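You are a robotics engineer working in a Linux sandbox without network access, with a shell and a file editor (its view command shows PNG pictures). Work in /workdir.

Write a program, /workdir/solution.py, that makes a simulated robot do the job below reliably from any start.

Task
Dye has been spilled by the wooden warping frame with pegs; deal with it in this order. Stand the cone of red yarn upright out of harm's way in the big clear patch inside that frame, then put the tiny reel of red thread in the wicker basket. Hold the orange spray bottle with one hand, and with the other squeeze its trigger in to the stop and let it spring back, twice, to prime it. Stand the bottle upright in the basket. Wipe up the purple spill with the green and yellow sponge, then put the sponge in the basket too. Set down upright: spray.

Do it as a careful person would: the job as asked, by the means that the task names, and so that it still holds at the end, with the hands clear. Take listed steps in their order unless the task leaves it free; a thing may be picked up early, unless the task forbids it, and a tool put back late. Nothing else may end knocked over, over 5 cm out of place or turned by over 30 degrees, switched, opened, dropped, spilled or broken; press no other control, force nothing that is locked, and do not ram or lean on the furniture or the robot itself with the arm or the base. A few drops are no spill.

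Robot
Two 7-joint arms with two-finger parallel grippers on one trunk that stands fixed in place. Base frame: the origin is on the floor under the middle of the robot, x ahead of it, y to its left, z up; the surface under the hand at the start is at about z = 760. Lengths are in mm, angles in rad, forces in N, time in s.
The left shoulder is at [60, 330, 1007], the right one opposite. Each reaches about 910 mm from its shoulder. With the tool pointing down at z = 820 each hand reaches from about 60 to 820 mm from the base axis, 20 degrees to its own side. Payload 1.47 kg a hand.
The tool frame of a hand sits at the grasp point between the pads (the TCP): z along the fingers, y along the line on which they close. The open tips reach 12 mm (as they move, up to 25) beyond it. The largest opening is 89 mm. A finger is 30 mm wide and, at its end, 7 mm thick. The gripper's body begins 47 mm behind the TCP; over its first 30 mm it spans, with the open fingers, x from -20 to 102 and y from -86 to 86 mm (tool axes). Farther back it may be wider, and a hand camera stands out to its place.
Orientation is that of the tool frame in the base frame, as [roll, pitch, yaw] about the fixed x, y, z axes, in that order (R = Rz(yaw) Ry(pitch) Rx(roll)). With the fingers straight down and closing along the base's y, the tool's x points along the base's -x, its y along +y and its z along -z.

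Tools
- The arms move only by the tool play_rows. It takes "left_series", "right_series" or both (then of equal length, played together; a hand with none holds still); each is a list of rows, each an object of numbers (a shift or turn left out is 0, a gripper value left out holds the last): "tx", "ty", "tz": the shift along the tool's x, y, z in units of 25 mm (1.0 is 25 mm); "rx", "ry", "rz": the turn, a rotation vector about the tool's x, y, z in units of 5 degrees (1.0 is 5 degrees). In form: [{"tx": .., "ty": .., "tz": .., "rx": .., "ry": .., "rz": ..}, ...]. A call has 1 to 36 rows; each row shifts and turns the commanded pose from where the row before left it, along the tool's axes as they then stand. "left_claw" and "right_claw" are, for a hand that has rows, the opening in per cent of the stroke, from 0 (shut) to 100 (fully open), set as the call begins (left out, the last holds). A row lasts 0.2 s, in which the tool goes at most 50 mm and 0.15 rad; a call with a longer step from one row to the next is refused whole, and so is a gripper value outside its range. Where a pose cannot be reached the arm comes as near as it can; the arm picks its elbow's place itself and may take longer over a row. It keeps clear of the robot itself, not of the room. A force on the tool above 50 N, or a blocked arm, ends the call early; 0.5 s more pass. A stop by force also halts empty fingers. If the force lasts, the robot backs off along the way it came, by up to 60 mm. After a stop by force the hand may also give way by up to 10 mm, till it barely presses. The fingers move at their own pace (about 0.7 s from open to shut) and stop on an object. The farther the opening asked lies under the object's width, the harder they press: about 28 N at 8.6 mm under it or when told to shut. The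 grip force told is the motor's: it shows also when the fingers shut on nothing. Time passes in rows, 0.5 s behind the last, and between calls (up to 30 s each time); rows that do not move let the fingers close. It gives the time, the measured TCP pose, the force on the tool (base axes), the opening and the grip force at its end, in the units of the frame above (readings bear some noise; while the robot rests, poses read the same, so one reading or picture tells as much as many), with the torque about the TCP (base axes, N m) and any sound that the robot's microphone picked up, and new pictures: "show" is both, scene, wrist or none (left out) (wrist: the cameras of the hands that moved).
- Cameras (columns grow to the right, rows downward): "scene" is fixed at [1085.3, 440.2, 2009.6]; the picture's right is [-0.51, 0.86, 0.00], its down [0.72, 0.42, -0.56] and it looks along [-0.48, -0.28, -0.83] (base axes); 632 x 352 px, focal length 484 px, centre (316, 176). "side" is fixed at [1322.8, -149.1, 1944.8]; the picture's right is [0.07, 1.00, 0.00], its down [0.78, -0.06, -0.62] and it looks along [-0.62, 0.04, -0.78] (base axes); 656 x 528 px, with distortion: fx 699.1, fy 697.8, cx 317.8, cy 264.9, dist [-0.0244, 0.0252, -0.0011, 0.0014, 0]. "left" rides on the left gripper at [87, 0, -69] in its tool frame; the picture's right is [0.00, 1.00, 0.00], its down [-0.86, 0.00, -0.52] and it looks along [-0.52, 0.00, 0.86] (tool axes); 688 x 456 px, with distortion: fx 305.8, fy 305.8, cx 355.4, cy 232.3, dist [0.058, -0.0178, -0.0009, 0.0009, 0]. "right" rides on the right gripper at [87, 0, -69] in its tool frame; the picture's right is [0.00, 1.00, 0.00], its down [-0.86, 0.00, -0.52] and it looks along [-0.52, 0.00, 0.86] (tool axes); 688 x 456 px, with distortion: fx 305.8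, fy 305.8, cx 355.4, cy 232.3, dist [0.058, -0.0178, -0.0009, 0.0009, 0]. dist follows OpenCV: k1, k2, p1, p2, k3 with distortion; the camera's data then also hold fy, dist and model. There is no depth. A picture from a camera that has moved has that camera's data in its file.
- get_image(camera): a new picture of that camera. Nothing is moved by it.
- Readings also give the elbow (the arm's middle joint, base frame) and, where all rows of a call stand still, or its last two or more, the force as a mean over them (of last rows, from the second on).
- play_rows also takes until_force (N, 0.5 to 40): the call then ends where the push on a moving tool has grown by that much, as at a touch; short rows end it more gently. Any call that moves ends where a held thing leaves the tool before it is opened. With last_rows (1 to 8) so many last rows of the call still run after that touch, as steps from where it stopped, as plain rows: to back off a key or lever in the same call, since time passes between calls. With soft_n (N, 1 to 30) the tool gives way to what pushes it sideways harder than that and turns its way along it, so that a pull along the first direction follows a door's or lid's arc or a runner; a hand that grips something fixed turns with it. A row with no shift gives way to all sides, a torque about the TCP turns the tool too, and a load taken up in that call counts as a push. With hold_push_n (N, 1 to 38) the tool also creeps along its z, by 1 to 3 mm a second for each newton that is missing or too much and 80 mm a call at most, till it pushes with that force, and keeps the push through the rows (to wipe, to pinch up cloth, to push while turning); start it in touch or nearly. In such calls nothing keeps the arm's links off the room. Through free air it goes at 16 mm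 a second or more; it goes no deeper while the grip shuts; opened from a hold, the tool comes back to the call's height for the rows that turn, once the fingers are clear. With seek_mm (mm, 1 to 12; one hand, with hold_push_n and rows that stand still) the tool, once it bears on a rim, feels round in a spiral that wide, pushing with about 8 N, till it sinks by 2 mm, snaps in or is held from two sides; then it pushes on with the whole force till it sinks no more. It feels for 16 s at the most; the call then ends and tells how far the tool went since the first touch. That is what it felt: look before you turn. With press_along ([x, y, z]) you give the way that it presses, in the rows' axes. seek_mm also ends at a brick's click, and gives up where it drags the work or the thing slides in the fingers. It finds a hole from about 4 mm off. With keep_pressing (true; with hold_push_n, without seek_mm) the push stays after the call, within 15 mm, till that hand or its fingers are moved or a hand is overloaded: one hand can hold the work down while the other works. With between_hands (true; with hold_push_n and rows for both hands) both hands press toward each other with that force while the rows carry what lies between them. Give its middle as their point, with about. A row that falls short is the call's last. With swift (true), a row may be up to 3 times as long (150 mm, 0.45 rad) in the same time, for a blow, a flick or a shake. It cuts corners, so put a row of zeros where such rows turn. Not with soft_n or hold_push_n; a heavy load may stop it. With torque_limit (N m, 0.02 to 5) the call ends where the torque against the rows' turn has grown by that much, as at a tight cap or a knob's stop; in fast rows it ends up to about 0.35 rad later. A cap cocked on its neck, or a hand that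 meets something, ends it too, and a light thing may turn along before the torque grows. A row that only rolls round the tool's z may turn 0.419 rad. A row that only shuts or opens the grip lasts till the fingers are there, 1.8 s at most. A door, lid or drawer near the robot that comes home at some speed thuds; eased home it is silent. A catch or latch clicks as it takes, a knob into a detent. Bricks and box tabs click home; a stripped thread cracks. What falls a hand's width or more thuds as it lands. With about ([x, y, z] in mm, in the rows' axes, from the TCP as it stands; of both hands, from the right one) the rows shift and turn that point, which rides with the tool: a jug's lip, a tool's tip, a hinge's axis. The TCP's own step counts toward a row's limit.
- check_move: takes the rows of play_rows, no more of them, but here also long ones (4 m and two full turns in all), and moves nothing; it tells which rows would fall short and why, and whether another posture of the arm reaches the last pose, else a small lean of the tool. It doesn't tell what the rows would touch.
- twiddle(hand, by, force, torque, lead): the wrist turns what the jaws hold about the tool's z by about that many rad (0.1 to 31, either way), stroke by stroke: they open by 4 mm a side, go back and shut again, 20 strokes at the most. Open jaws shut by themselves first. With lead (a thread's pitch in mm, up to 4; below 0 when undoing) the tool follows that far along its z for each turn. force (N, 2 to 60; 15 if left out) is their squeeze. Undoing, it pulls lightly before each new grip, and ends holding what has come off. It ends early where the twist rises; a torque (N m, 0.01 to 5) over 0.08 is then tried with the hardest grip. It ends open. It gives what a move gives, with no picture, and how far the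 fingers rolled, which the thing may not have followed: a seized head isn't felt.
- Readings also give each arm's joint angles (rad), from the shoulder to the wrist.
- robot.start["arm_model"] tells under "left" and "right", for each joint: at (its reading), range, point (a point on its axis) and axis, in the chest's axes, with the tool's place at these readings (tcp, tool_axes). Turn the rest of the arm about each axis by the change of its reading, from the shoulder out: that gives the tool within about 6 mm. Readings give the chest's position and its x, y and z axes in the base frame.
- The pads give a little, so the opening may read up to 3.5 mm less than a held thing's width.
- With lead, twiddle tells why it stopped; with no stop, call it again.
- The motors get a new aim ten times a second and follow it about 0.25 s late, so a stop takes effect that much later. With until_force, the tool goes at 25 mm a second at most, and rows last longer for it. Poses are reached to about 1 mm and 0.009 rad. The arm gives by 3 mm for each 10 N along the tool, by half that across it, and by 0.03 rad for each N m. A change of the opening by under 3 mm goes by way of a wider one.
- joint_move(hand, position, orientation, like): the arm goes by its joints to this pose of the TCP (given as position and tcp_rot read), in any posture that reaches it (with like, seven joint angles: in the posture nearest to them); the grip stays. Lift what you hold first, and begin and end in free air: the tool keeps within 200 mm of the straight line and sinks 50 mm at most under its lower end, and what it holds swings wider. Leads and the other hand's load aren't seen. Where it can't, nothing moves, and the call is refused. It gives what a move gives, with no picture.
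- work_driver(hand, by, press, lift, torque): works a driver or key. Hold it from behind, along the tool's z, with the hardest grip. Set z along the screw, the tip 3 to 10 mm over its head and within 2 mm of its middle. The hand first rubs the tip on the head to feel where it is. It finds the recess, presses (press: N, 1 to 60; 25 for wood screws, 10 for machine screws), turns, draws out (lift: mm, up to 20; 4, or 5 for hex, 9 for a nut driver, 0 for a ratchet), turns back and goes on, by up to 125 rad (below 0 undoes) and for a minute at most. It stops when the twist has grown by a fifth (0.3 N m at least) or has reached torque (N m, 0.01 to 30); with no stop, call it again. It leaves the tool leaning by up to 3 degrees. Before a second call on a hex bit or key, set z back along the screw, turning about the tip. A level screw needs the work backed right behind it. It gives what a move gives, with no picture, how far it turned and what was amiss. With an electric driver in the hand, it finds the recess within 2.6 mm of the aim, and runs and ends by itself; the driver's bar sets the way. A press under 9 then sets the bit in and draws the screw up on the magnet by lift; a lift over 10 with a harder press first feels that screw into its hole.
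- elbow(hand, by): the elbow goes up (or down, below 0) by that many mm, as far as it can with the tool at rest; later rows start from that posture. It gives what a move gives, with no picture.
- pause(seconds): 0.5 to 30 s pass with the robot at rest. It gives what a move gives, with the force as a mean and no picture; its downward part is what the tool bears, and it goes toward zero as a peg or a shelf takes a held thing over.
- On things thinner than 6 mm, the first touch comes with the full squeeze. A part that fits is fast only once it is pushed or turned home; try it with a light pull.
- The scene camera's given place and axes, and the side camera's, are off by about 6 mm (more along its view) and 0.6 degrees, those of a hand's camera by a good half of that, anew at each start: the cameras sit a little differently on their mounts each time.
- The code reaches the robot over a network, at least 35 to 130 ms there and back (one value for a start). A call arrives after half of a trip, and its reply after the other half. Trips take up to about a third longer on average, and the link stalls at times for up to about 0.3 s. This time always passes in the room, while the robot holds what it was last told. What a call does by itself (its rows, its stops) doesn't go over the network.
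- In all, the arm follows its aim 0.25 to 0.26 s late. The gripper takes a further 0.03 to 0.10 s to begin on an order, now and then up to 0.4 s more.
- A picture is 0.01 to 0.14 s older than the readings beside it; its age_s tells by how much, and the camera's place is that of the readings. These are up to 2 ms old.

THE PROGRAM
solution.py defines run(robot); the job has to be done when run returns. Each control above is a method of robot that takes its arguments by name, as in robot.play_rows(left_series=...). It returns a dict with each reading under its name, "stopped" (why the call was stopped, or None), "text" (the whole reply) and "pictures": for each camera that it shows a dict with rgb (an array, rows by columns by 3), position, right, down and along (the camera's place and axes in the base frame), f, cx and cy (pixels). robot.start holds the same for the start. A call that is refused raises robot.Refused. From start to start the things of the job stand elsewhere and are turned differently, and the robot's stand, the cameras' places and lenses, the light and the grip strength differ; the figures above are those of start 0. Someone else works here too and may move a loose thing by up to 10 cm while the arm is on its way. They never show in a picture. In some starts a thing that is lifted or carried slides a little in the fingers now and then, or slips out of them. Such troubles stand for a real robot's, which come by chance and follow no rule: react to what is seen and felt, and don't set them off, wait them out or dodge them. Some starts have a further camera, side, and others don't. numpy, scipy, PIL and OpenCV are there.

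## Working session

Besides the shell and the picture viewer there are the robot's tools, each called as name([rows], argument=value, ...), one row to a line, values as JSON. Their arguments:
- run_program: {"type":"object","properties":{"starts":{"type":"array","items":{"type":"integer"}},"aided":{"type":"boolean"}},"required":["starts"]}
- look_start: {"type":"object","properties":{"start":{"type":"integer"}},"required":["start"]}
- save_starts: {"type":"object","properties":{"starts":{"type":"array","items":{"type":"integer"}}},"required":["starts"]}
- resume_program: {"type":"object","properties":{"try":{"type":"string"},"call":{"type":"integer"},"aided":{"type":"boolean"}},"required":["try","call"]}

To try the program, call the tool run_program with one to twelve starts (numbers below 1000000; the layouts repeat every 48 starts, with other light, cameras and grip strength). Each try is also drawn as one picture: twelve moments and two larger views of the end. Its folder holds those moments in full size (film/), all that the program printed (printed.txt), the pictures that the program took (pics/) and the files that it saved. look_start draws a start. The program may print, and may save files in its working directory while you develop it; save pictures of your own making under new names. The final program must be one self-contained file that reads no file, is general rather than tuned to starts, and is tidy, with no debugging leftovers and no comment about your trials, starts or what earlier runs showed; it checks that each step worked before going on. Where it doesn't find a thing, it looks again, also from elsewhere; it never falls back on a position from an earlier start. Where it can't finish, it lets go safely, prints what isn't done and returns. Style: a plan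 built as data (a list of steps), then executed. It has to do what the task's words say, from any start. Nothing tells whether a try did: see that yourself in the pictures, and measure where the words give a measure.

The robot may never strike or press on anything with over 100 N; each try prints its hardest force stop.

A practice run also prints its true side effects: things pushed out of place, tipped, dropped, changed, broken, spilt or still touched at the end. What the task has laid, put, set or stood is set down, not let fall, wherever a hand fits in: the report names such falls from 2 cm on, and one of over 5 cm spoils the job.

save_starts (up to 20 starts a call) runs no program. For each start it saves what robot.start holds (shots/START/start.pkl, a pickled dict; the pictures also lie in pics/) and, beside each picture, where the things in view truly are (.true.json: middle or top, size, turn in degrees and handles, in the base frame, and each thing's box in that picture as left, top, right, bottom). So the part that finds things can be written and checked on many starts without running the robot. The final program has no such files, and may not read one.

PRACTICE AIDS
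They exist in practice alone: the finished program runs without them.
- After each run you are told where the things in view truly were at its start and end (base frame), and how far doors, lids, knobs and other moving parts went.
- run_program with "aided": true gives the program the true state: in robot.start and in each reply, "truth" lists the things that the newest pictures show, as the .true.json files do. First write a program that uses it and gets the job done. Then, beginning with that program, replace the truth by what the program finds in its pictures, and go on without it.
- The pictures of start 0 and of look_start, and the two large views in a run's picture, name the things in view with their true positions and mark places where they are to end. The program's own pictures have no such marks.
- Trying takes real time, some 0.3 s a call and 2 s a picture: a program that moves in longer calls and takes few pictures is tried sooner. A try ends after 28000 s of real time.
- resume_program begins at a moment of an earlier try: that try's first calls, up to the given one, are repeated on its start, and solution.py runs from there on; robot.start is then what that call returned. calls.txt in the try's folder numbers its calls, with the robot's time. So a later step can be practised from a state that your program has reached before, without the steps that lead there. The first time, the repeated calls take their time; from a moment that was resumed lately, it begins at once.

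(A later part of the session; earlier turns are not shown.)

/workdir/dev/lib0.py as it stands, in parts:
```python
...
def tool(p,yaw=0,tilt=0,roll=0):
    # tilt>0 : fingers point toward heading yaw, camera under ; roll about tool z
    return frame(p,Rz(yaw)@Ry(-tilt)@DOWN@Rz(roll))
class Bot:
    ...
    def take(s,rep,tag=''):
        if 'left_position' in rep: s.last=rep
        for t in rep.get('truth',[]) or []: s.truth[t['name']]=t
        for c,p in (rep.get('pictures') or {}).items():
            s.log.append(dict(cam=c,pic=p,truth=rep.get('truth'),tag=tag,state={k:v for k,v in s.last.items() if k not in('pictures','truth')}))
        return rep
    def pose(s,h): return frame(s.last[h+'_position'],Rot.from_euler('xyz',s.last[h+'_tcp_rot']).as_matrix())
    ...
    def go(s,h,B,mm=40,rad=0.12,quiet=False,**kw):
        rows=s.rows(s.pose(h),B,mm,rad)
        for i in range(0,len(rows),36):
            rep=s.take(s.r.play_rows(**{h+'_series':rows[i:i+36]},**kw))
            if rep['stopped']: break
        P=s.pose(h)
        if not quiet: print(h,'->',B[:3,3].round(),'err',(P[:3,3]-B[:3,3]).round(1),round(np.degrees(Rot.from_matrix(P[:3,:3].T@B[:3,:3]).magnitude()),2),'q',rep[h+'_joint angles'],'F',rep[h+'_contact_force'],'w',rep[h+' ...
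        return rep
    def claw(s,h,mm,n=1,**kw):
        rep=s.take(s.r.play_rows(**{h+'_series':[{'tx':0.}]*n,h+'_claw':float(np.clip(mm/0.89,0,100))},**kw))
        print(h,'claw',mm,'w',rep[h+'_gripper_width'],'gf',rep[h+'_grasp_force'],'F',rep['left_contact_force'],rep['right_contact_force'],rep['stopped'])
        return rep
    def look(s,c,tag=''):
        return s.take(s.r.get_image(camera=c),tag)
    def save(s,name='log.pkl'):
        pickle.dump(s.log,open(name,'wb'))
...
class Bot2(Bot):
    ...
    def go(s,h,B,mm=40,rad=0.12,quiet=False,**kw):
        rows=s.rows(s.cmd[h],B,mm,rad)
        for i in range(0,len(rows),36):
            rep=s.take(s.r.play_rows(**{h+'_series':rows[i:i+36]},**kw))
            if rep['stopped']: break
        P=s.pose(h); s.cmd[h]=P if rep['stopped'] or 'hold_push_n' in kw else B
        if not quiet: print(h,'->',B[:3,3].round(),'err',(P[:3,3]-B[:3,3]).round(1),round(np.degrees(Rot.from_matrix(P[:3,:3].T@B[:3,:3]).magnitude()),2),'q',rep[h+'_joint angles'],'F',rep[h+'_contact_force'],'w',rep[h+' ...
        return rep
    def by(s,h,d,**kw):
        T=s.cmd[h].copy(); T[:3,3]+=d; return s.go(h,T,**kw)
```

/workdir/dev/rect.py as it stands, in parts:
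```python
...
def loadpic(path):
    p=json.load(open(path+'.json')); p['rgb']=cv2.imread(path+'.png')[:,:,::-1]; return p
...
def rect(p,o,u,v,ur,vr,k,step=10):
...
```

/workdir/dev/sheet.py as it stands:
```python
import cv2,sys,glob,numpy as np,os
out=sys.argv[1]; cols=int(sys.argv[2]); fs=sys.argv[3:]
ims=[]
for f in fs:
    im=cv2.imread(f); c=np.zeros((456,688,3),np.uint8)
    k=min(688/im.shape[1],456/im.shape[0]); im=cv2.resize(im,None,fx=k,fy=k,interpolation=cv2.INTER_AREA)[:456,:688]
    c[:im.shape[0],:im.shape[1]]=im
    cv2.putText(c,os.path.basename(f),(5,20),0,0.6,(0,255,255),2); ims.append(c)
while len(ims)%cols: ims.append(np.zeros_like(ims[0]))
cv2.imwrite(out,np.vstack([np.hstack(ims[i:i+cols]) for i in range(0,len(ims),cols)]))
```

run_program(starts=[0], aided=true)

```text
start 0: the program ran to its end; ended at 105 s after 81 calls; force stops 0; side effects: sponge was laid on the spill, not wiped over it; picture: runs/006_start0/film.png
truly, at the start (base frame, mm): small yarn cone middle [491.0, 50.0, 847.0], turned -134.0 degrees; space inside the warping board top [750.0, 70.0, 760.0], turned -90.0 degrees; thread spool middle [454.0, -265.0, 781.0], turned 68.0 degrees; wicker basket middle [361.0, 256.0, 805.0], turned -43.0 degrees; stain remover spray middle [323.0, -446.0, 872.0], turned 180.0 degrees; stain remover spray trigger middle [354.0, -446.0, 940.0], turned to -0.0 degrees (shut 0.0, open 20.0); basket top [361.0, 256.0, 768.0], turned -43.0 degrees; sponge middle [329.0, 7.0, 776.0]; taut yarn hank middle [626.0, -50.0, 813.0], turned -90.0 degrees; yarn snippet middle [738.0, 55.0, 761.0]; yarn end middle [762.0, 82.0, 769.0]; yarn end middle [756.0, 57.0, 770.0]
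truly, at the end (base frame, mm): small yarn cone middle [491.0, 50.0, 847.0], turned -134.0 degrees; space inside the warping board top [750.0, 70.0, 760.0], turned -90.0 degrees; thread spool middle [454.0, -265.0, 781.0], turned 68.0 degrees; wicker basket middle [361.0, 256.0, 805.0], turned -43.0 degrees; stain remover spray middle [411.0, -100.0, 872.0], turned -180.0 degrees; stain remover spray trigger middle [442.0, -100.0, 940.0], turned to -0.0 degrees (shut 0.0, open 20.0); basket top [361.0, 256.0, 768.0], turned -43.0 degrees; sponge middle [329.0, 7.0, 776.0]; taut yarn hank middle [626.0, -50.0, 813.0], turned -90.0 degrees
truly, parts that move: stain remover spray trigger turns from 0 (shut) to 20 (open) degrees: -0 at the start, -0 to 20 on the way, -0 at the end
.0 1.5 [2.58, -0.59, -0.38] [-2.28, 0.48, -5.05]
    [409.0, -101.0, 892.0] -180.0 0 -0.0
60 62.1 5.1 [4.36, -1.5, 0.08] [-4.41, 1.61, -4.31]
    [408.0, -100.0, 892.0] -180.0 0 1.6
56 58.5 7.1 [4.63, -2.11, 0.06] [-4.37, 1.76, -3.23]
    [409.0, -100.0, 892.0] -180.0 0 8.4
52 54.7 8.7 [4.45, -2.68, -0.07] [-4.3, 2.52, -2.97]
    [410.0, -100.0, 893.0] -180.0 0 14.5
48 52.1 13.4 [3.8, -2.61, -0.04] [-3.48, 2.7, -3.59]
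    [411.0, -100.0, 893.0] -180.0 0 20.0
40 52.1 28.0 [3.41, -2.95, 0.15] [-3.77, 2.64, -3.21]
    [411.0, -99.0, 893.0] -180.0 0 20.0
0 52.1 27.4 [3.38, -2.88, 0.17] [-3.35, 3.03, -3.24]
    [411.0, -99.0, 893.0] -180.0 0 20.0
75 75.2 0.1 [0.09, 0.01, -0.08] [-0.01, 0.18, -5.18]
    [410.0, -101.0, 892.0] -180.0 0 -0.0
0 52.0 27.6 [3.05, -2.59, 0.09] [-2.98, 3.05, -2.84]
    [410.0, -100.0, 893.0] -180.0 0 20.0
75 75.5 0.1 [0.05, 0.1, -0.29] [0.0, 0.1, -5.22]
    [410.0, -101.0, 892.0] -180.0 0 -0.0
right -> [ 415. -220.  937.] err [-0.2  2.   1.8] 0.1 q [0.513, 0.431, -0.951, 2.395, 1.353, 2.046, 0.361] F [-0.1, 0.5, -0.1] w 75.5 stop None []
    [410.0, -101.0, 892.0] 180.0 0 -0.0
left -> [ 400. -100.  970.] err [1.8 1.  6.1] 0.05 q [1.522, 0.33, -0.728, 1.684, 0.232, 1.216, -2.402] F [0.0, 0.2, -4.7] w 23.9 stop stopped in row 9 (left hand): the force on the tool changed by as much as was asked; the commanded pose now lies on the row's line, as far along as the tool got ['stopped in row 9 (left hand)']
left claw 89 w 88.7 gf 0.0 F [-0.4, 0.2, -0.4] [0.8, 0.2, -0.3] None
left -> [ 402.  -99. 1106.] err [0.4 0.1 0.6] 0.3 q [1.424, 0.33, -0.688, 1.293, 0.208, 1.585, -2.375] F [-0.1, -0.2, -0.1] w 88.7 stop None []
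    [411.0, -100.0, 872.0] -180.0 0 -0.0
left -> [ 400.   50. 1100.] err [ 0.6 -2.3  0.9] 0.37 q [1.492, -0.168, -0.724, 1.789, -0.11, 1.473, -2.356] F [0.4, -0.8, -0.3] w 88.7 stop None []
right -> [ 400. -150. 1220.] err [-1.3  1.3  2. ] 0.22 q [0.599, -0.546, -0.469, 2.105, 0.785, 1.381, 1.646] F [-0.3, 0.3, 0.0] w 75.5 stop None []
left -> [ 400.   50. 1100.] err [ 0.1 -1.1  0. ] 0.16 q [1.358, -0.15, -0.609, 1.791, -0.082, 1.475, -0.81] F [0.3, 0.3, -0.3] w 88.7 stop None []
left claw 55 w 54.8 gf 0.0 F [-0.6, 0.1, 0.4] [-0.4, 1.0, 0.2] None
left claw 24 w 23.7 gf 0.0 F [-0.4, -0.1, -0.1] [-0.4, -0.3, -0.6] None
left claw 89 w 88.6 gf 0.0 F [1.0, -0.2, -0.6] [-0.6, -0.3, -0.1] None
left -> [ 400.   50. 1100.] err [ 0.1 -1.3  0.9] 0.17 q [1.265, -0.145, -0.525, 1.792, -0.072, 1.471, 0.733] F [0.0, 0.7, 0.4] w 88.6 stop None []
```

```bash
cd /workdir/dev; head -32 ../runs/006_start0/printed.txt | cut -c1-200; P=../runs/006_start0/pics; L=($(ls $P/*.png | grep -v 000_)); echo ${#L[@]}; python3 sheet.py s1.png 3 ${L[1]} ${L[5]} ${L[6]} ${L[7]} ${L[9]} ${L[17]} ${L[23]} ${L[24]} ${L[27]}
```

```text
left -> [ 300.  400. 1150.] err [ 1.1  0.4 -0.1] 0.35 q [1.185, -1.119, -0.559, 2.044, -0.576, 2.066, -2.524] F [0.7, 0.4, 0.2] w 89.0 stop None []
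right -> [ 314. -446. 1080.] err [0.6 0.7 0.6] 0.04 q [1.129, -1.272, -0.686, 2.211, -0.73, 2.002, -2.604] F [-1.0, 0.4, -0.7] w 89.2 stop None []
right -> [ 314. -446.  975.] err [-1.8 -0.2  1.1] 0.04 q [1.047, -1.463, -0.852, 2.501, -0.904, 1.881, -2.585] F [1.2, -1.0, -0.4] w 89.2 stop None []
right claw 0 w 24.0 gf 28.0 F [0.0, -0.2, 0.2] [-0.5, -0.5, 0.4] None
right -> [ 314. -446. 1005.] err [ 0.8 -1.   0.2] 0.12 q [1.073, -1.408, -0.799, 2.424, -0.848, 1.909, -2.592] F [0.9, 0.5, -5.8] w 24.0 stop None []
[0.05, -0.02, -5.24]
    [325.0, -447.0, 901.0] 180.0 0 -0.0
right -> [ 380. -150. 1005.] err [ 0.7 -0.5 -0.2] 0.15 q [1.752, -0.756, -0.955, 2.255, -0.602, 1.419, -2.082] F [0.4, -0.4, -5.5] w 24.0 stop None []
    [392.0, -150.0, 901.0] 180.0 0 -0.0
right -> [ 380. -150.  970.] err [0.8 0.  6.3] 0.12 q [1.747, -0.747, -0.998, 2.321, -0.627, 1.339, -2.079] F [0.5, -0.6, -5.1] w 24.0 stop stopped in row 12 (right hand): the force on the tool change
right claw 89 w 88.3 gf 0.1 F [1.0, 1.2, -0.3] [0.7, 0.5, -0.5] None
right -> [ 381. -150. 1086.] err [0.1 0.  0.6] 0.33 q [1.763, -0.712, -0.857, 2.035, -0.517, 1.609, -2.122] F [1.0, 0.6, 0.0] w 88.3 stop None []
    [392.0, -150.0, 872.0] 180.0 0 -0.0
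right -> [ 400. -400. 1100.] err [-1.2  2.  -0.8] 0.09 q [1.414, -1.087, -0.826, 2.007, -0.766, 1.923, -2.517] F [0.4, 0.5, 0.4] w 88.3 stop None []
left -> [ 380. -150. 1085.] err [2.3 0.8 0.8] 0.05 q [1.452, 0.456, -0.691, 1.192, 0.283, 1.587, -2.325] F [0.8, 0.6, -0.5] w 89.0 stop None []
left -> [ 380. -150.  975.] err [3.2 1.7 1. ] 0.05 q [1.518, 0.438, -0.681, 1.539, 0.283, 1.265, -2.344] F [0.1, -0.5, 1.0] w 89.0 stop None []
left claw 0 w 23.9 gf 28.3 F [-0.2, -0.8, 0.2] [0.5, -0.2, -0.4] None
left -> [ 380. -150.  995.] err [2.7 1.4 1.9] 0.05 q [1.506, 0.428, -0.675, 1.491, 0.271, 1.319, -2.334] F [-0.2, -0.1, -5.4] w 23.9 stop None []
left -> [ 400. -100.  995.] err [ 1.5 -0.3 -0.1] 0.05 q [1.492, 0.316, -0.695, 1.639, 0.211, 1.264, -2.384] F [0.4, 0.4, -5.4] w 23.9 stop None []
    [410.0, -101.0, 891.0] 180.0 0 -0.0
right -> [ 400. -400. 1100.] err [-1.2  0.4  0.3] 0.38 q [1.047, -0.785, -0.789, 2.047, -0.534, 1.686, -1.21] F [-0.2, -0.1, 0.3] w 88.3 stop None []
right -> [ 400. -400. 1100.] err [-1.2 -0.4  0.8] 0.12 q [0.642, -0.571, -0.604, 2.066, -0.311, 1.562, 0.12] F [0.1, -0.1, -0.2] w 88.3 stop None []
right -> [ 400. -400. 1100.] err [-1.8  0.8  0.1] 0.3 q [0.284, -0.482, -0.363, 2.082, -0.166, 1.515, 1.546] F [0.1, -0.3, -0.7] w 88.3 stop None []
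right -> [ 400. -300. 1120.] err [-1.3  0.6  1.3] 0.2 q [0.442, -0.461, -0.782, 2.182, 0.668, 1.6, 1.246] F [0.5, -0.6, 0.7] w 88.3 stop None []
right -> [ 415. -220.  937.] err [ 0.2 -0.5  1.1] 0.31 q [0.517, 0.442, -0.963, 2.393, 1.354, 2.056, 0.356] F [-0.1, -0.5, 0.1] w 88.3 stop None []
right -> [ 415. -100.  937.] err [-1.   0.9  0.6] 0.48 q [0.775, 0.286, -0.845, 2.517, 1.621, 1.785, 0.429] F [-0.5, 0.6, -0.2] w 88.3 stop None []
    [410.0, -101.0, 892.0] 180.0 0 -0.0
66 66.0 1.5 [2.58, -0.59, -0.38] [-2.28, 0.48, -5.05]
    [409.0, -101.0, 892.0] -180.0 0 -0.0
60 62.1 5.1 [4.36, -1.5, 0.08] [-4.41, 1.61, -4.31]
    [408.0, -100.0, 892.0] -180.0 0 1.6
56 58.5 7.1 [4.63, -2.11, 0.06] [-4.37, 1.76, -3.23]
28
```

View /workdir/dev/s1.png

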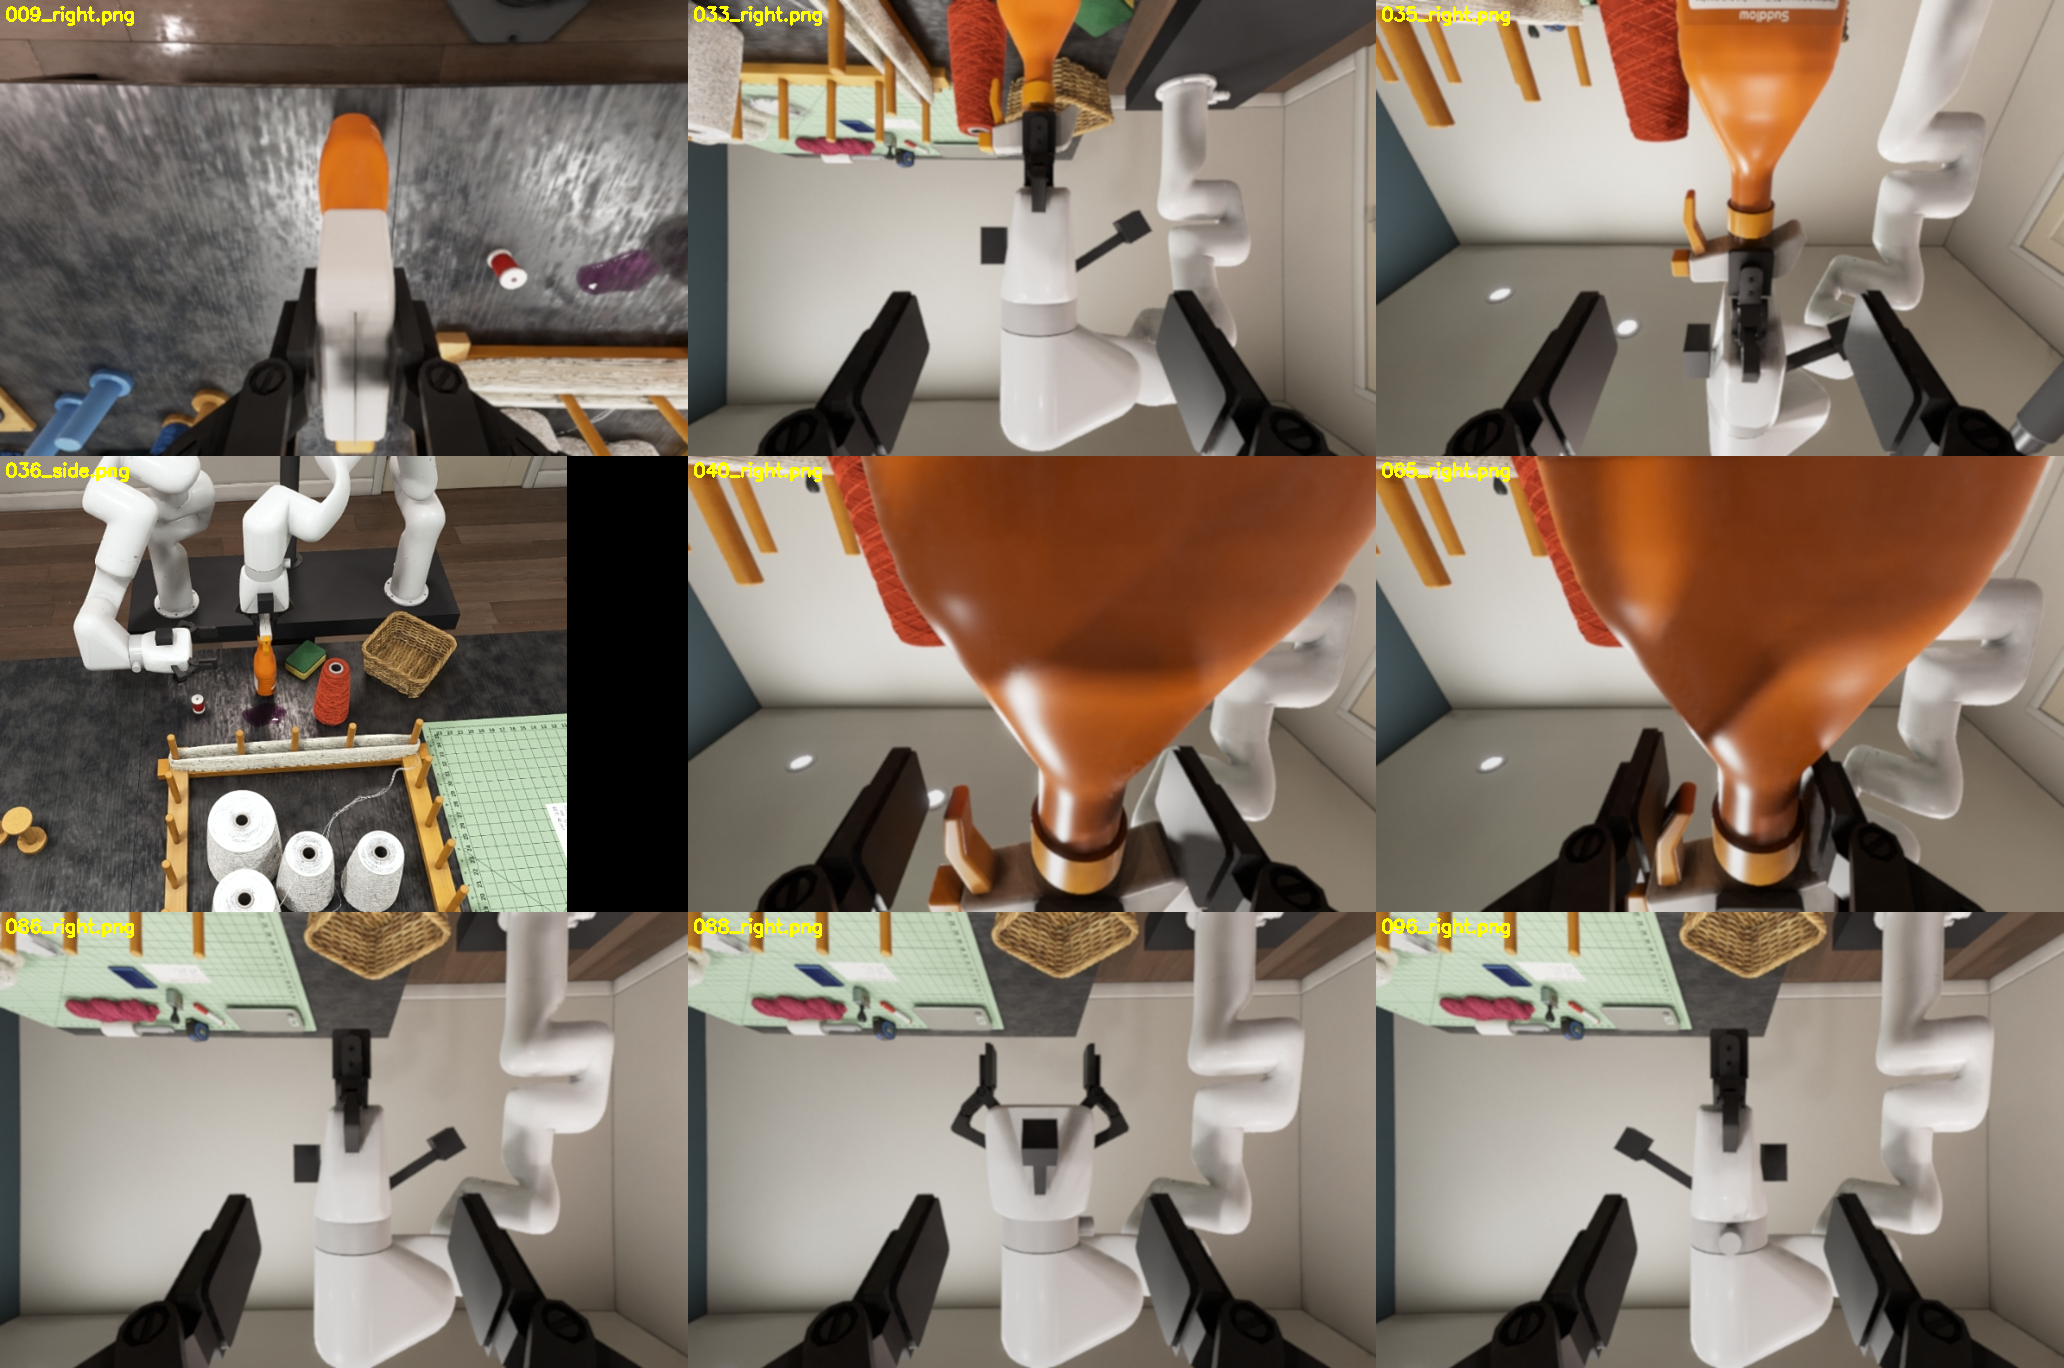

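```bash
cd /workdir/dev; python3 - <<'E'
from rect import *
P='../runs/006_start0/pics/'
import glob
print(sorted(glob.glob(P+'0[89]*png')))
o=[400,49,1100]
a=rect(loadpic(P+'086_right'),o,[-1,0,0],[0,0,1],(-130,130),(-30,310),3)
b=rect(loadpic(P+'088_right'),o,[1,0,0],[0,0,1],(-100,100),(-30,310),3)
c=rect(loadpic(P+'090_right'),o,[1,0,0],[0,0,1],(-100,10),(-30,310),3)
d=rect(loadpic(P+'092_right'),o,[1,0,0],[0,0,1],(-100,10),(-30,310),3)
cv2.imwrite('r.png',np.hstack([a,b,c,d]))
E
```

```text
['../runs/006_start0/pics/082_left.png', '../runs/006_start0/pics/086_right.png', '../runs/006_start0/pics/088_right.png', '../runs/006_start0/pics/090_right.png', '../runs/006_start0/pics/093_right.png', '../runs/006_start0/pics/096_right.png']Traceback (most recent call last):
  File "<stdin>", line 9, in <module>
  File "/workdir/dev/rect.py", line 3, in loadpic
    p=json.load(open(path+'.json')); p['rgb']=cv2.imread(path+'.png')[:,:,::-1]; return p
                ~~~~^^^^^^^^^^^^^^
FileNotFoundError: [Errno 2] No such file or directory: '../runs/006_start0/pics/092_right.json'
```

View /workdir/dev/r.png

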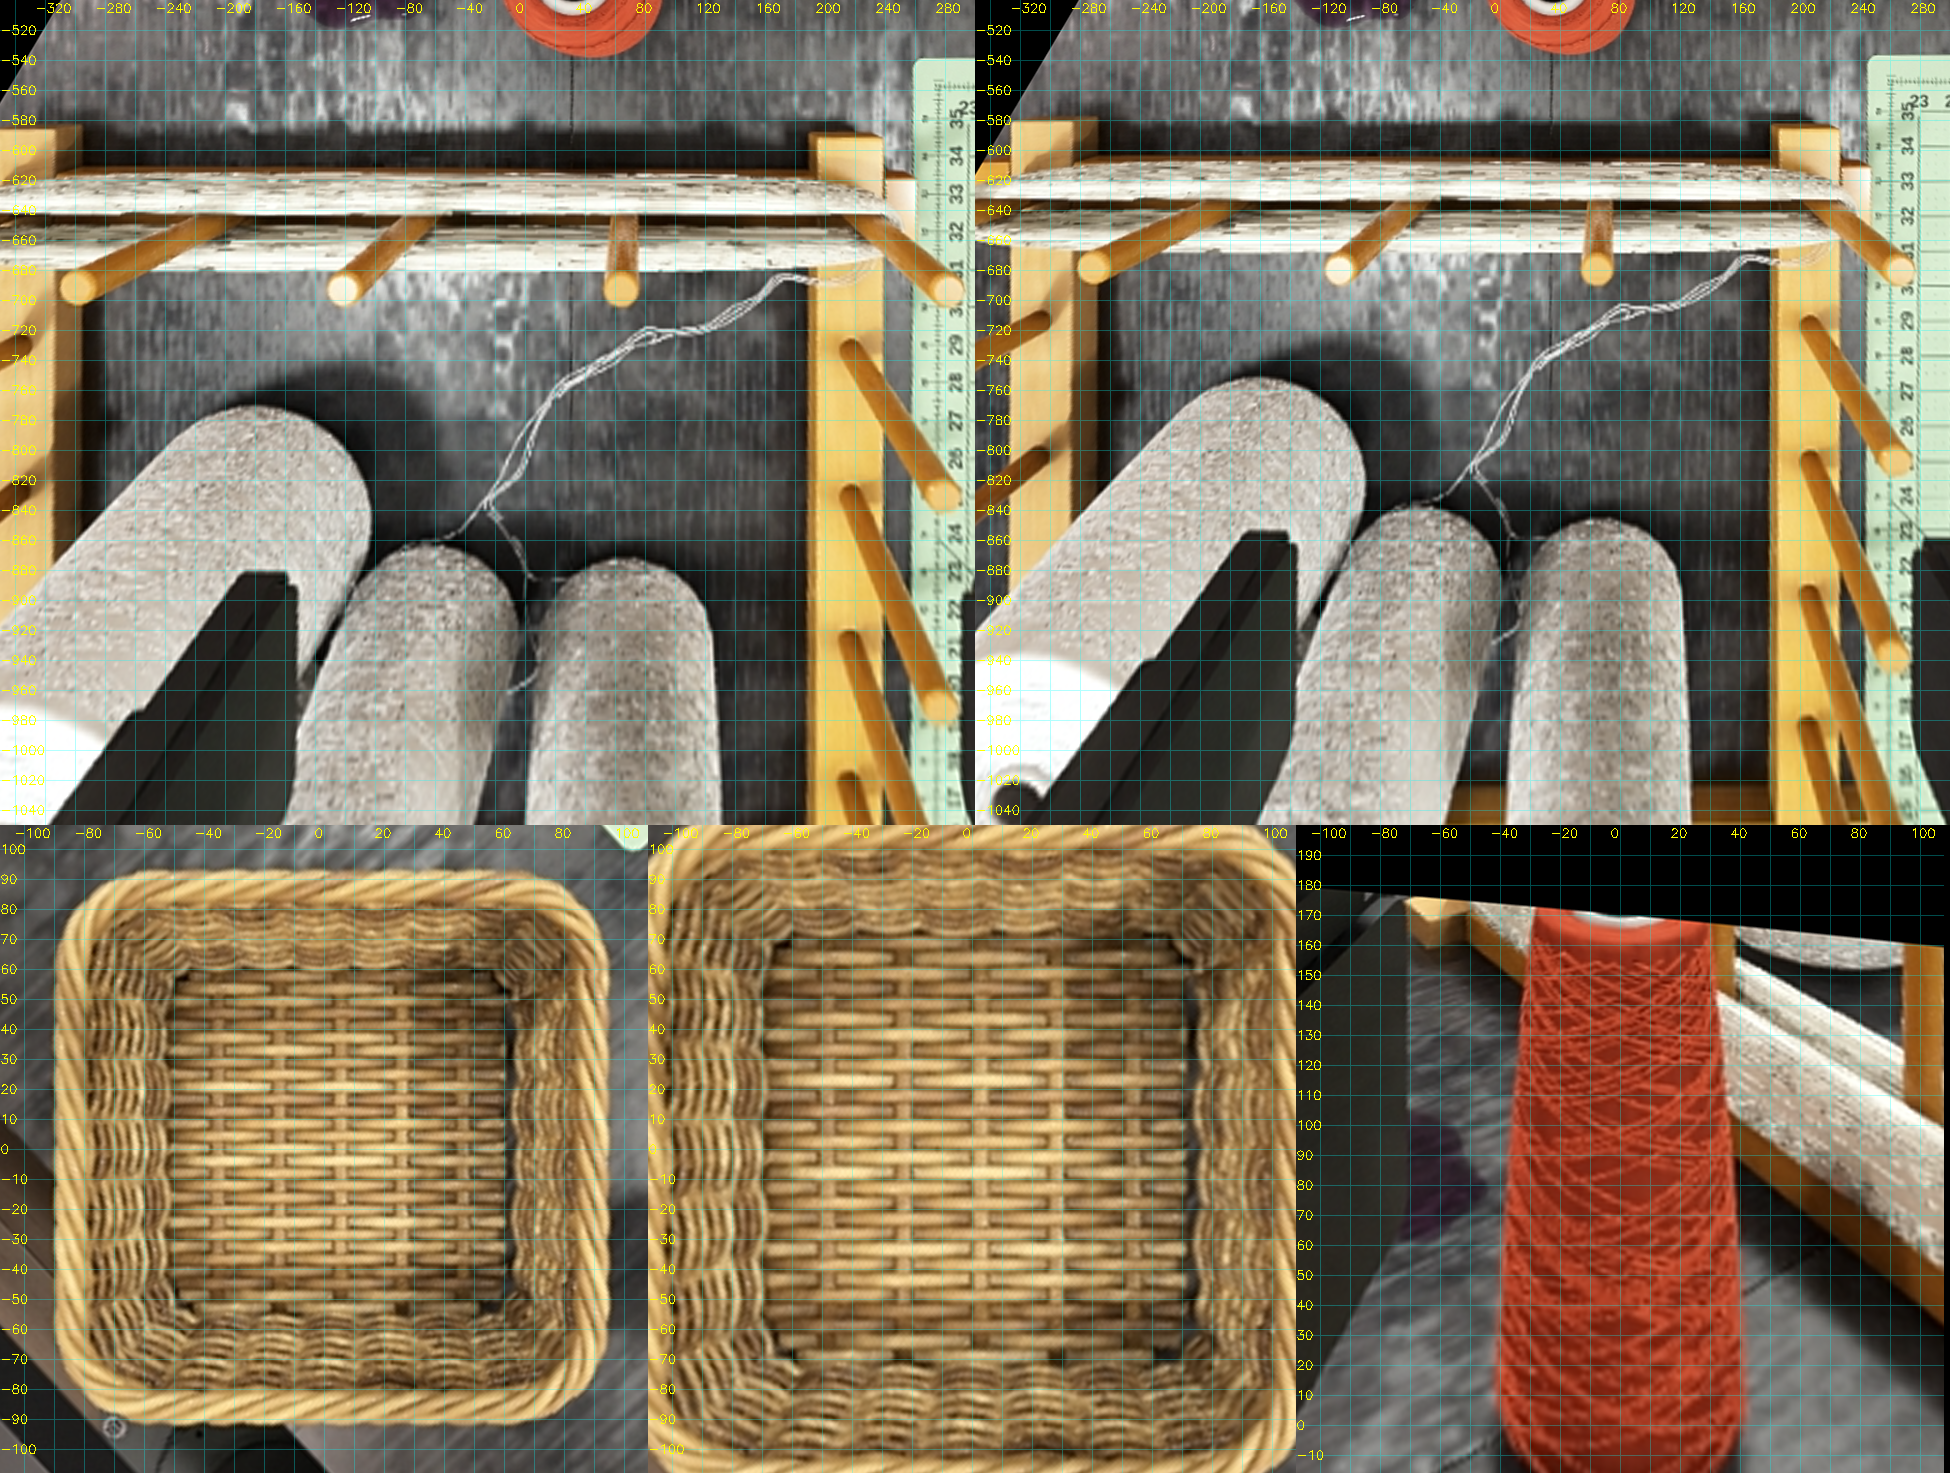

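```bash
cd /workdir/dev; python3 - <<'E'
from rect import *
P='../runs/006_start0/pics/'
o=[400,49,1100]
a=rect(loadpic(P+'086_right'),o,[-1,0,0],[0,0,1],(-130,130),(-30,310),3)
b=rect(loadpic(P+'088_right'),o,[1,0,0],[0,0,1],(-100,100),(-30,310),3)
c=rect(loadpic(P+'090_right'),o,[1,0,0],[0,0,1],(-100,10),(-30,310),3)
d=rect(loadpic(P+'093_right'),o,[1,0,0],[0,0,1],(-90,10),(-30,310),3)
cv2.imwrite('r2.png',np.hstack([a,b,c,d]))
E
```

```text
(no output)
```

View /workdir/dev/r2.png

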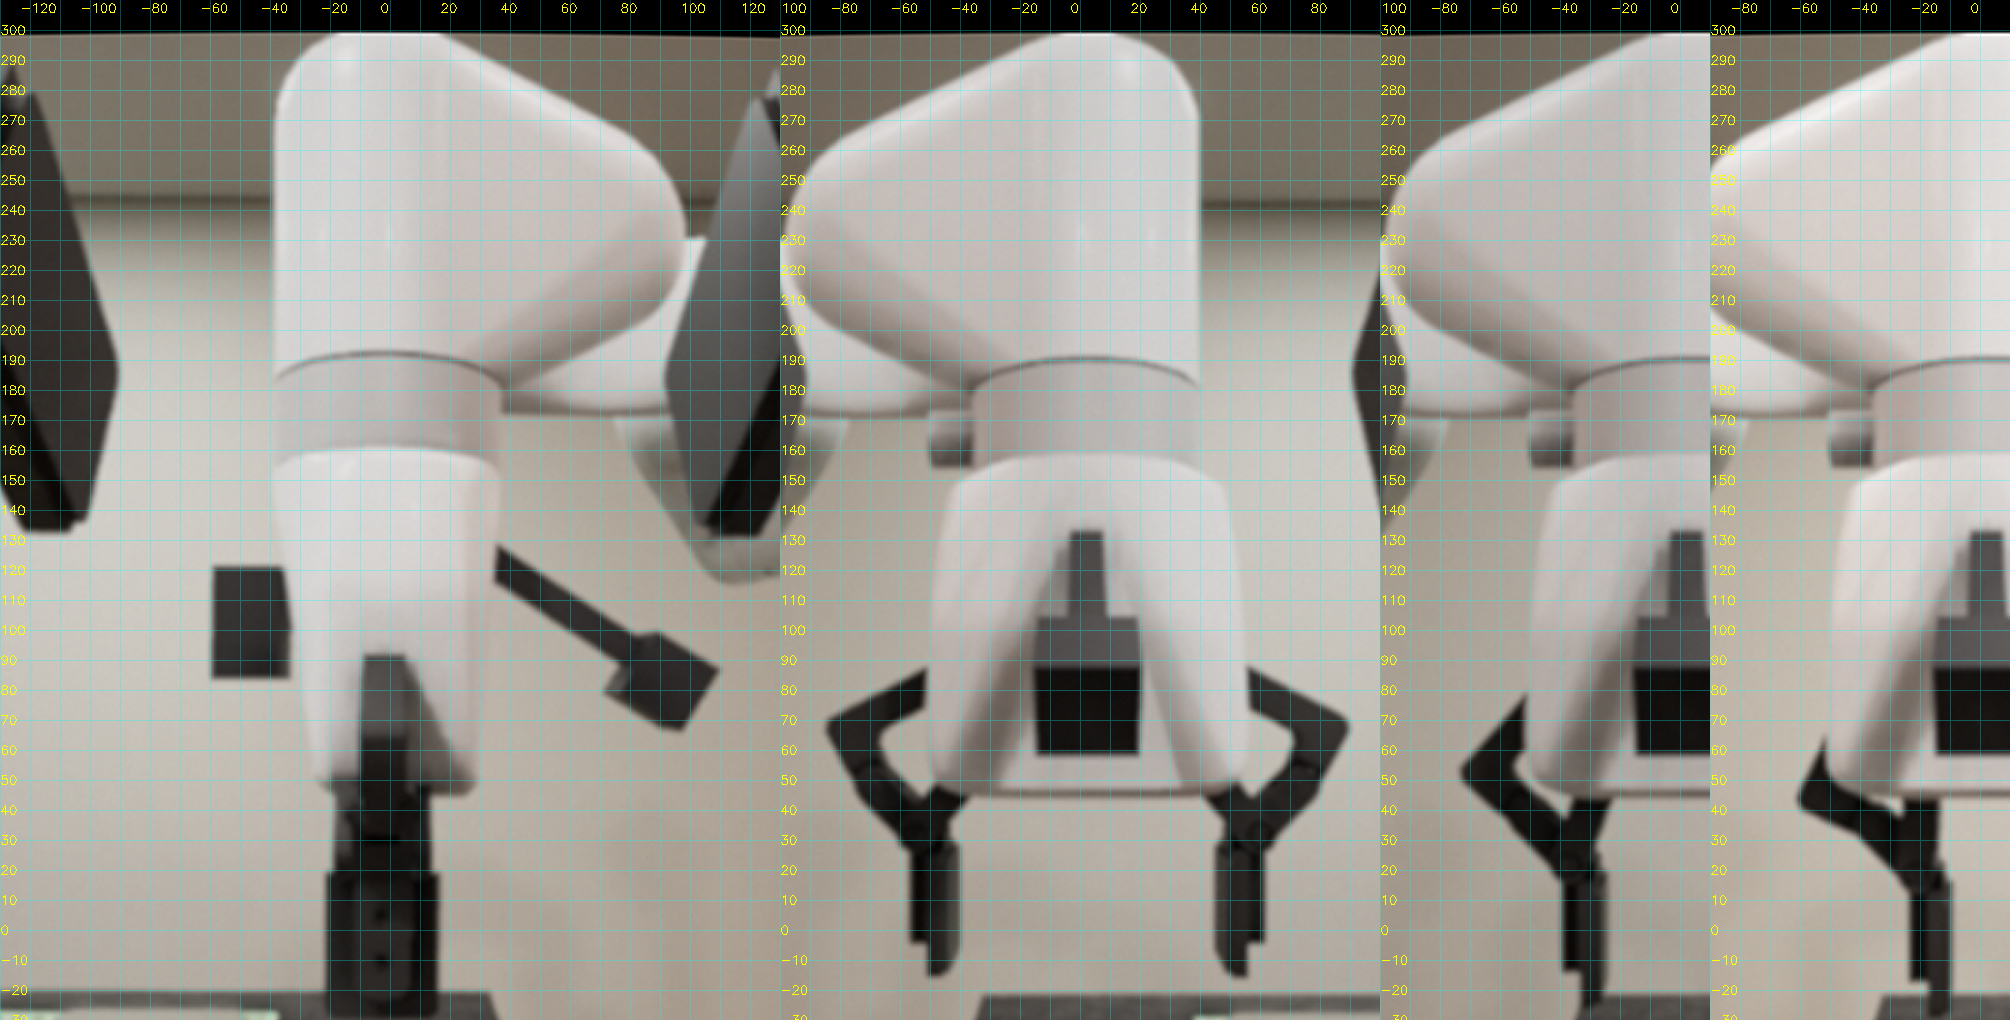

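```bash
cd /workdir/dev; cat > e4.py <<'E'
def run(robot):
    b=Bot2(robot)
    def sp(): print('   ',b.truth['sponge'])
    b.go('right',tool([350,-330,1100],0,0))
    b.go('left',tool([329,7,1080],60,0)); b.go('left',tool([329,7,1080],135,0))
    b.go('left',tool([329,7,870],135,0)); b.look('left')
    b.go('left',tool([329,7,791],135,0),until_force=5)
    for w in (58,52,46,40): b.claw('left',w); b.look('left'); sp()
    b.by('left',[0,0,40],mm=15); print(robot.pause(seconds=1)['left_mean force']); b.look('left'); sp()
    b.go('left',tool([400,-100,840],180,0))
    b.go('right',tool([350,-330,1100],-90,0));b.go('right',tool([350,-330,1100],-180,0));b.go('right',tool([350,-330,1100],-270,0))
    b.go('right',tool([430,-330,900],90,20)); b.look('right')
    b.go('left',tool([400,-110,800],180,0))
    b.by('left',[0,0,-20],mm=2,until_force=3); b.look('right'); sp()
    r=b.take(robot.play_rows(left_series=[{'tx':0}]*6,hold_push_n=6)); print(r['text']); b.look('right'); sp()
    r=b.take(robot.play_rows(left_series=[{'tx':0.4}]*11,hold_push_n=6)); print(r['text']); b.look('right'); sp()
    r=b.take(robot.play_rows(left_series=[{'tx':-0.4}]*11,hold_push_n=6)); print(r['left_position'],r['left_contact_force'],r['stopped']); b.look('right'); sp()
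    r=b.take(robot.play_rows(left_series=[{'ty':-0.4}]*4+[{'tx':0.4}]*11,hold_push_n=6)); print(r['left_position'],r['left_contact_force'],r['stopped']); b.look('right'); sp()
    r=b.take(robot.play_rows(left_series=[{'tx':-0.4}]*11,hold_push_n=6)); print(r['left_position'],r['left_contact_force'],r['stopped']); b.look('right'); sp()
    b.cmd['left']=b.pose('left'); b.by('left',[0,0,100]); b.look('right'); b.look('left'); sp()
    b.save()
E
cat lib0.py e4.py > ../solution.py
```

```text
(no output)
```

run_program(starts=[0], aided=true)

```text
start 0: the program ran to its end; ended at 54 s after 39 calls; force stops 0; side effects: sponge is still touched; picture: runs/007_start0/film.png
truly, at the start (base frame, mm): small yarn cone middle [491.0, 50.0, 847.0], turned -134.0 degrees; space inside the warping board top [750.0, 70.0, 760.0], turned -90.0 degrees; thread spool middle [454.0, -265.0, 781.0], turned 68.0 degrees; wicker basket middle [361.0, 256.0, 805.0], turned -43.0 degrees; stain remover spray middle [323.0, -446.0, 872.0], turned 180.0 degrees; stain remover spray trigger middle [354.0, -446.0, 940.0], turned to -0.0 degrees (shut 0.0, open 20.0); basket top [361.0, 256.0, 768.0], turned -43.0 degrees; sponge middle [329.0, 7.0, 776.0]; taut yarn hank middle [626.0, -50.0, 813.0], turned -90.0 degrees; yarn snippet middle [738.0, 55.0, 761.0]; yarn end middle [762.0, 82.0, 769.0]; yarn end middle [756.0, 57.0, 770.0]
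truly, at the end (base frame, mm): small yarn cone middle [491.0, 50.0, 847.0], turned -134.0 degrees; space inside the warping board top [750.0, 70.0, 760.0], turned -90.0 degrees; thread spool middle [454.0, -265.0, 781.0], turned 68.0 degrees; wicker basket middle [361.0, 256.0, 805.0], turned -43.0 degrees; stain remover spray middle [323.0, -446.0, 872.0], turned 180.0 degrees; stain remover spray trigger middle [354.0, -446.0, 940.0], turned to -0.0 degrees (shut 0.0, open 20.0); basket top [361.0, 256.0, 768.0], turned -43.0 degrees; sponge middle [401.0, -69.0, 865.0]; taut yarn hank middle [626.0, -50.0, 813.0], turned -90.0 degrees; yarn snippet middle [738.0, 55.0, 761.0]; yarn end middle [756.0, 57.0, 770.0]; yarn end middle [762.0, 82.0, 769.0]; yarn cone middle [836.0, -171.0, 847.0], turned -90.0 degrees
truly, parts that move: stain remover spray trigger turns from 0 (shut) to 20 (open) degrees: -0 at the start, -0 to -0 on the way, -0 at the end
t_moment: [-0.01, 0.03, 0.02]
right_gripper_width: 89.2
right_grasp_force: 0.1
right_joint angles: [0.103, -0.209, -0.276, 2.475, 0.354, 0.958, 1.192]
right_elbow: [49.4, -344.1, 1304.5]
left joints allow a turn about the tool's z of: [4.538, -2.793]
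chest position: [-0.1, -0.0, 1007.0]
chest axes: [[1.0, 0.0, 0.0001], [0.0, 1.0, 0.0], [-0.0001, 0.0, 1.0]]
    {'name': 'sponge', 'centre': [399.0, -110.0, 776.0], 'corners': [[443.0, -141.0, 764.0], [442.0, -79.0, 764.0], [356.0, -80.0, 764.0], [356.0, -141.0, 763.0]], 'top_z': 792.0}
clock: 42.6
left_position: [508.4, -111.9, 790.9]
left_tcp_rot: [-3.142, 0.002, -0.004]
left_contact_force: [-3.6, 0.5, 6.0]
left_moment: [-0.04, 0.08, -0.03]
left_gripper_width: 42.3
left_grasp_force: 9.8
left_joint angles: [1.155, 0.813, -0.508, 1.478, 0.445, 0.967, 0.522]
left_elbow: [181.4, 117.0, 1175.8]
right_position: [429.0, -330.1, 900.7]
right_tcp_rot: [3.14, 0.349, -1.575]
right_contact_force: [1.3, -0.3, -0.3]
right_moment: [-0.02, 0.03, 0.0]
right_gripper_width: 89.2
right_grasp_force: 0.1
right_joint angles: [0.103, -0.209, -0.276, 2.475, 0.354, 0.958, 1.192]
right_elbow: [49.4, -344.1, 1304.5]
left joints allow a turn about the tool's z of: [4.189, -2.793]
chest position: [-0.2, -0.0, 1007.0]
chest axes: [[1.0, 0.0, 0.0002], [0.0, 1.0, 0.0], [-0.0002, 0.0, 1.0]]
    {'name': 'sponge', 'centre': [506.0, -112.0, 776.0], 'corners': [[549.0, -142.0, 788.0], [548.0, -81.0, 788.0], [462.0, -81.0, 764.0], [462.0, -142.0, 764.0]], 'top_z': 793.0}
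[403.9, -110.2, 791.0] [4.8, 0.2, 5.8] None
    {'name': 'sponge', 'centre': [404.0, -110.0, 776.0], 'corners': [[448.0, -140.0, 764.0], [447.0, -79.0, 764.0], [361.0, -80.0, 788.0], [362.0, -141.0, 788.0]], 'top_z': 793.0}
[507.8, -71.4, 790.4] [-3.9, 0.9, 6.4] None
    {'name': 'sponge', 'centre': [505.0, -71.0, 776.0], 'corners': [[548.0, -102.0, 788.0], [548.0, -41.0, 788.0], [462.0, -41.0, 764.0], [462.0, -101.0, 764.0]], 'top_z': 793.0}
[403.7, -70.3, 790.8] [3.2, -0.5, 4.9] None
    {'name': 'sponge', 'centre': [404.0, -70.0, 776.0], 'corners': [[448.0, -100.0, 764.0], [447.0, -39.0, 764.0], [361.0, -40.0, 788.0], [362.0, -101.0, 788.0]], 'top_z': 793.0}
left -> [404. -70. 891.] err [-1.6  1.4 -5.6] 0.71 q [1.375, 0.316, -0.559, 1.937, 0.206, 0.946, 0.721] F [-0.4, -0.4, 0.2] w 42.3 stop None []
    {'name': 'sponge', 'centre': [401.0, -69.0, 865.0], 'corners': [[444.0, -100.0, 852.0], [443.0, -37.0, 853.0], [358.0, -38.0, 853.0], [359.0, -101.0, 852.0]], 'top_z': 883.0}
```

```bash
cd /workdir/dev; head -25 ../runs/007_start0/printed.txt | cut -c1-200; P=../runs/007_start0/pics; L=($(ls $P/*.png | grep -v 000_)); echo ${#L[@]}; python3 sheet.py s1.png 3 ${L[0]} ${L[4]} ${L[6]} ${L[8]} ${L[9]} ${L[10]} ${L[12]} ${L[13]} ${L[14]}
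```

```text
right -> [ 350. -330. 1100.] err [-0.9 -0.4  0.6] 0.2 q [1.351, -1.059, -0.681, 2.157, -0.613, 1.864, -2.37] F [-0.1, -0.5, -1.0] w 89.2 stop None []
left -> [ 329.    7. 1080.] err [ 0.  -0.5 -0.4] 0.32 q [1.672, -0.265, -0.686, 1.927, -0.175, 1.422, -1.065] F [-0.7, 0.3, 0.0] w 89.0 stop None []
left -> [ 329.    7. 1080.] err [-0.6  0.3  0.4] 0.1 q [1.485, -0.236, -0.532, 1.927, -0.122, 1.421, 0.199] F [-0.2, -0.7, 0.5] w 89.0 stop None []
left -> [329.   7. 870.] err [ 1.8  2.  -0.1] 0.21 q [1.482, -0.03, -0.611, 2.37, -0.026, 0.798, 0.103] F [0.0, -0.2, 0.2] w 89.0 stop None []
left -> [329.   7. 791.] err [ 3.1  0.7 -1.2] 0.21 q [1.429, 0.195, -0.546, 2.421, 0.187, 0.564, -0.054] F [0.1, 0.3, 0.3] w 89.0 stop None []
left claw 58 w 58.9 gf 3.5 F [-0.8, 0.1, 1.7] [0.1, -0.5, -0.4] None
    {'name': 'sponge', 'centre': [331.0, 8.0, 776.0], 'corners': [[384.0, -2.0, 763.0], [321.0, 61.0, 763.0], [278.0, 19.0, 763.0], [341.0, -45.0, 763.0]], 'top_z': 792.0}
left claw 52 w 53.6 gf 6.2 F [-0.5, -0.7, 4.1] [-0.1, -0.1, 0.1] None
    {'name': 'sponge', 'centre': [331.0, 8.0, 776.0], 'corners': [[384.0, -2.0, 763.0], [321.0, 61.0, 763.0], [278.0, 18.0, 763.0], [341.0, -45.0, 763.0]], 'top_z': 792.0}
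left claw 46 w 48.5 gf 7.7 F [1.0, 1.4, 4.4] [0.2, 0.0, 1.0] None
    {'name': 'sponge', 'centre': [331.0, 8.0, 776.0], 'corners': [[384.0, -2.0, 763.0], [321.0, 61.0, 763.0], [278.0, 18.0, 763.0], [341.0, -44.0, 763.0]], 'top_z': 792.0}
left claw 40 w 42.6 gf 9.8 F [-0.9, -0.8, 4.3] [0.3, 0.5, -0.3] None
    {'name': 'sponge', 'centre': [331.0, 8.0, 776.0], 'corners': [[383.0, -1.0, 763.0], [322.0, 61.0, 764.0], [279.0, 17.0, 763.0], [340.0, -44.0, 764.0]], 'top_z': 792.0}
left -> [329.   7. 831.] err [-0.5  0.1 -0.8] 0.15 q [1.447, 0.072, -0.569, 2.407, 0.063, 0.677, 0.042] F [-0.5, 0.2, -0.5] w 42.2 stop None []
[-0.02, 0.04, 0.11]
    {'name': 'sponge', 'centre': [328.0, 8.0, 810.0], 'corners': [[380.0, 0.0, 798.0], [320.0, 61.0, 798.0], [276.0, 16.0, 797.0], [336.0, -44.0, 797.0]], 'top_z': 828.0}
left -> [ 400. -100.  840.] err [0.5 1.4 0.4] 0.45 q [1.461, 0.489, -0.63, 1.876, 0.367, 0.894, 0.646] F [-0.9, 0.4, -0.2] w 42.2 stop None []
right -> [ 350. -330. 1100.] err [-0.4  0.1  0.1] 0.36 q [0.89, -0.803, -0.538, 2.197, -0.38, 1.66, -1.11] F [-0.2, -0.3, 0.0] w 89.2 stop None []
right -> [ 350. -330. 1100.] err [ 0.3  0.  -0.1] 0.23 q [0.449, -0.663, -0.293, 2.208, -0.18, 1.581, 0.213] F [-0.2, -1.2, -0.7] w 89.2 stop None []
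right -> [ 350. -330. 1100.] err [-0.3  0.3 -0.4] 0.19 q [0.026, -0.628, -0.017, 2.215, -0.009, 1.557, 1.583] F [0.0, -0.4, 0.3] w 89.2 stop None []
right -> [ 430. -330.  900.] err [-0.3 -0.1  1.5] 0.23 q [0.105, -0.208, -0.276, 2.47, 0.354, 0.963, 1.192] F [-0.1, -0.7, -0.1] w 89.2 stop None []
left -> [ 400. -110.  800.] err [0.8 0.4 0.9] 0.19 q [1.424, 0.579, -0.576, 1.859, 0.422, 0.826, 0.634] F [-0.1, -0.8, 0.0] w 42.2 stop None []
left -> [ 400. -110.  780.] err [ 0.7 -0.9 15.5] 0.23 q [1.417, 0.592, -0.565, 1.855, 0.428, 0.817, 0.632] F [0.5, 0.5, 1.5] w 42.2 stop stopped in row 5 (left hand): the force on the tool changed by 
    {'name': 'sponge', 'centre': [399.0, -111.0, 777.0], 'corners': [[443.0, -141.0, 764.0], [442.0, -79.0, 765.0], [356.0, -80.0, 765.0], [357.0, -142.0, 764.0]], 'top_z': 793.0}
clock: 39.7
15
```

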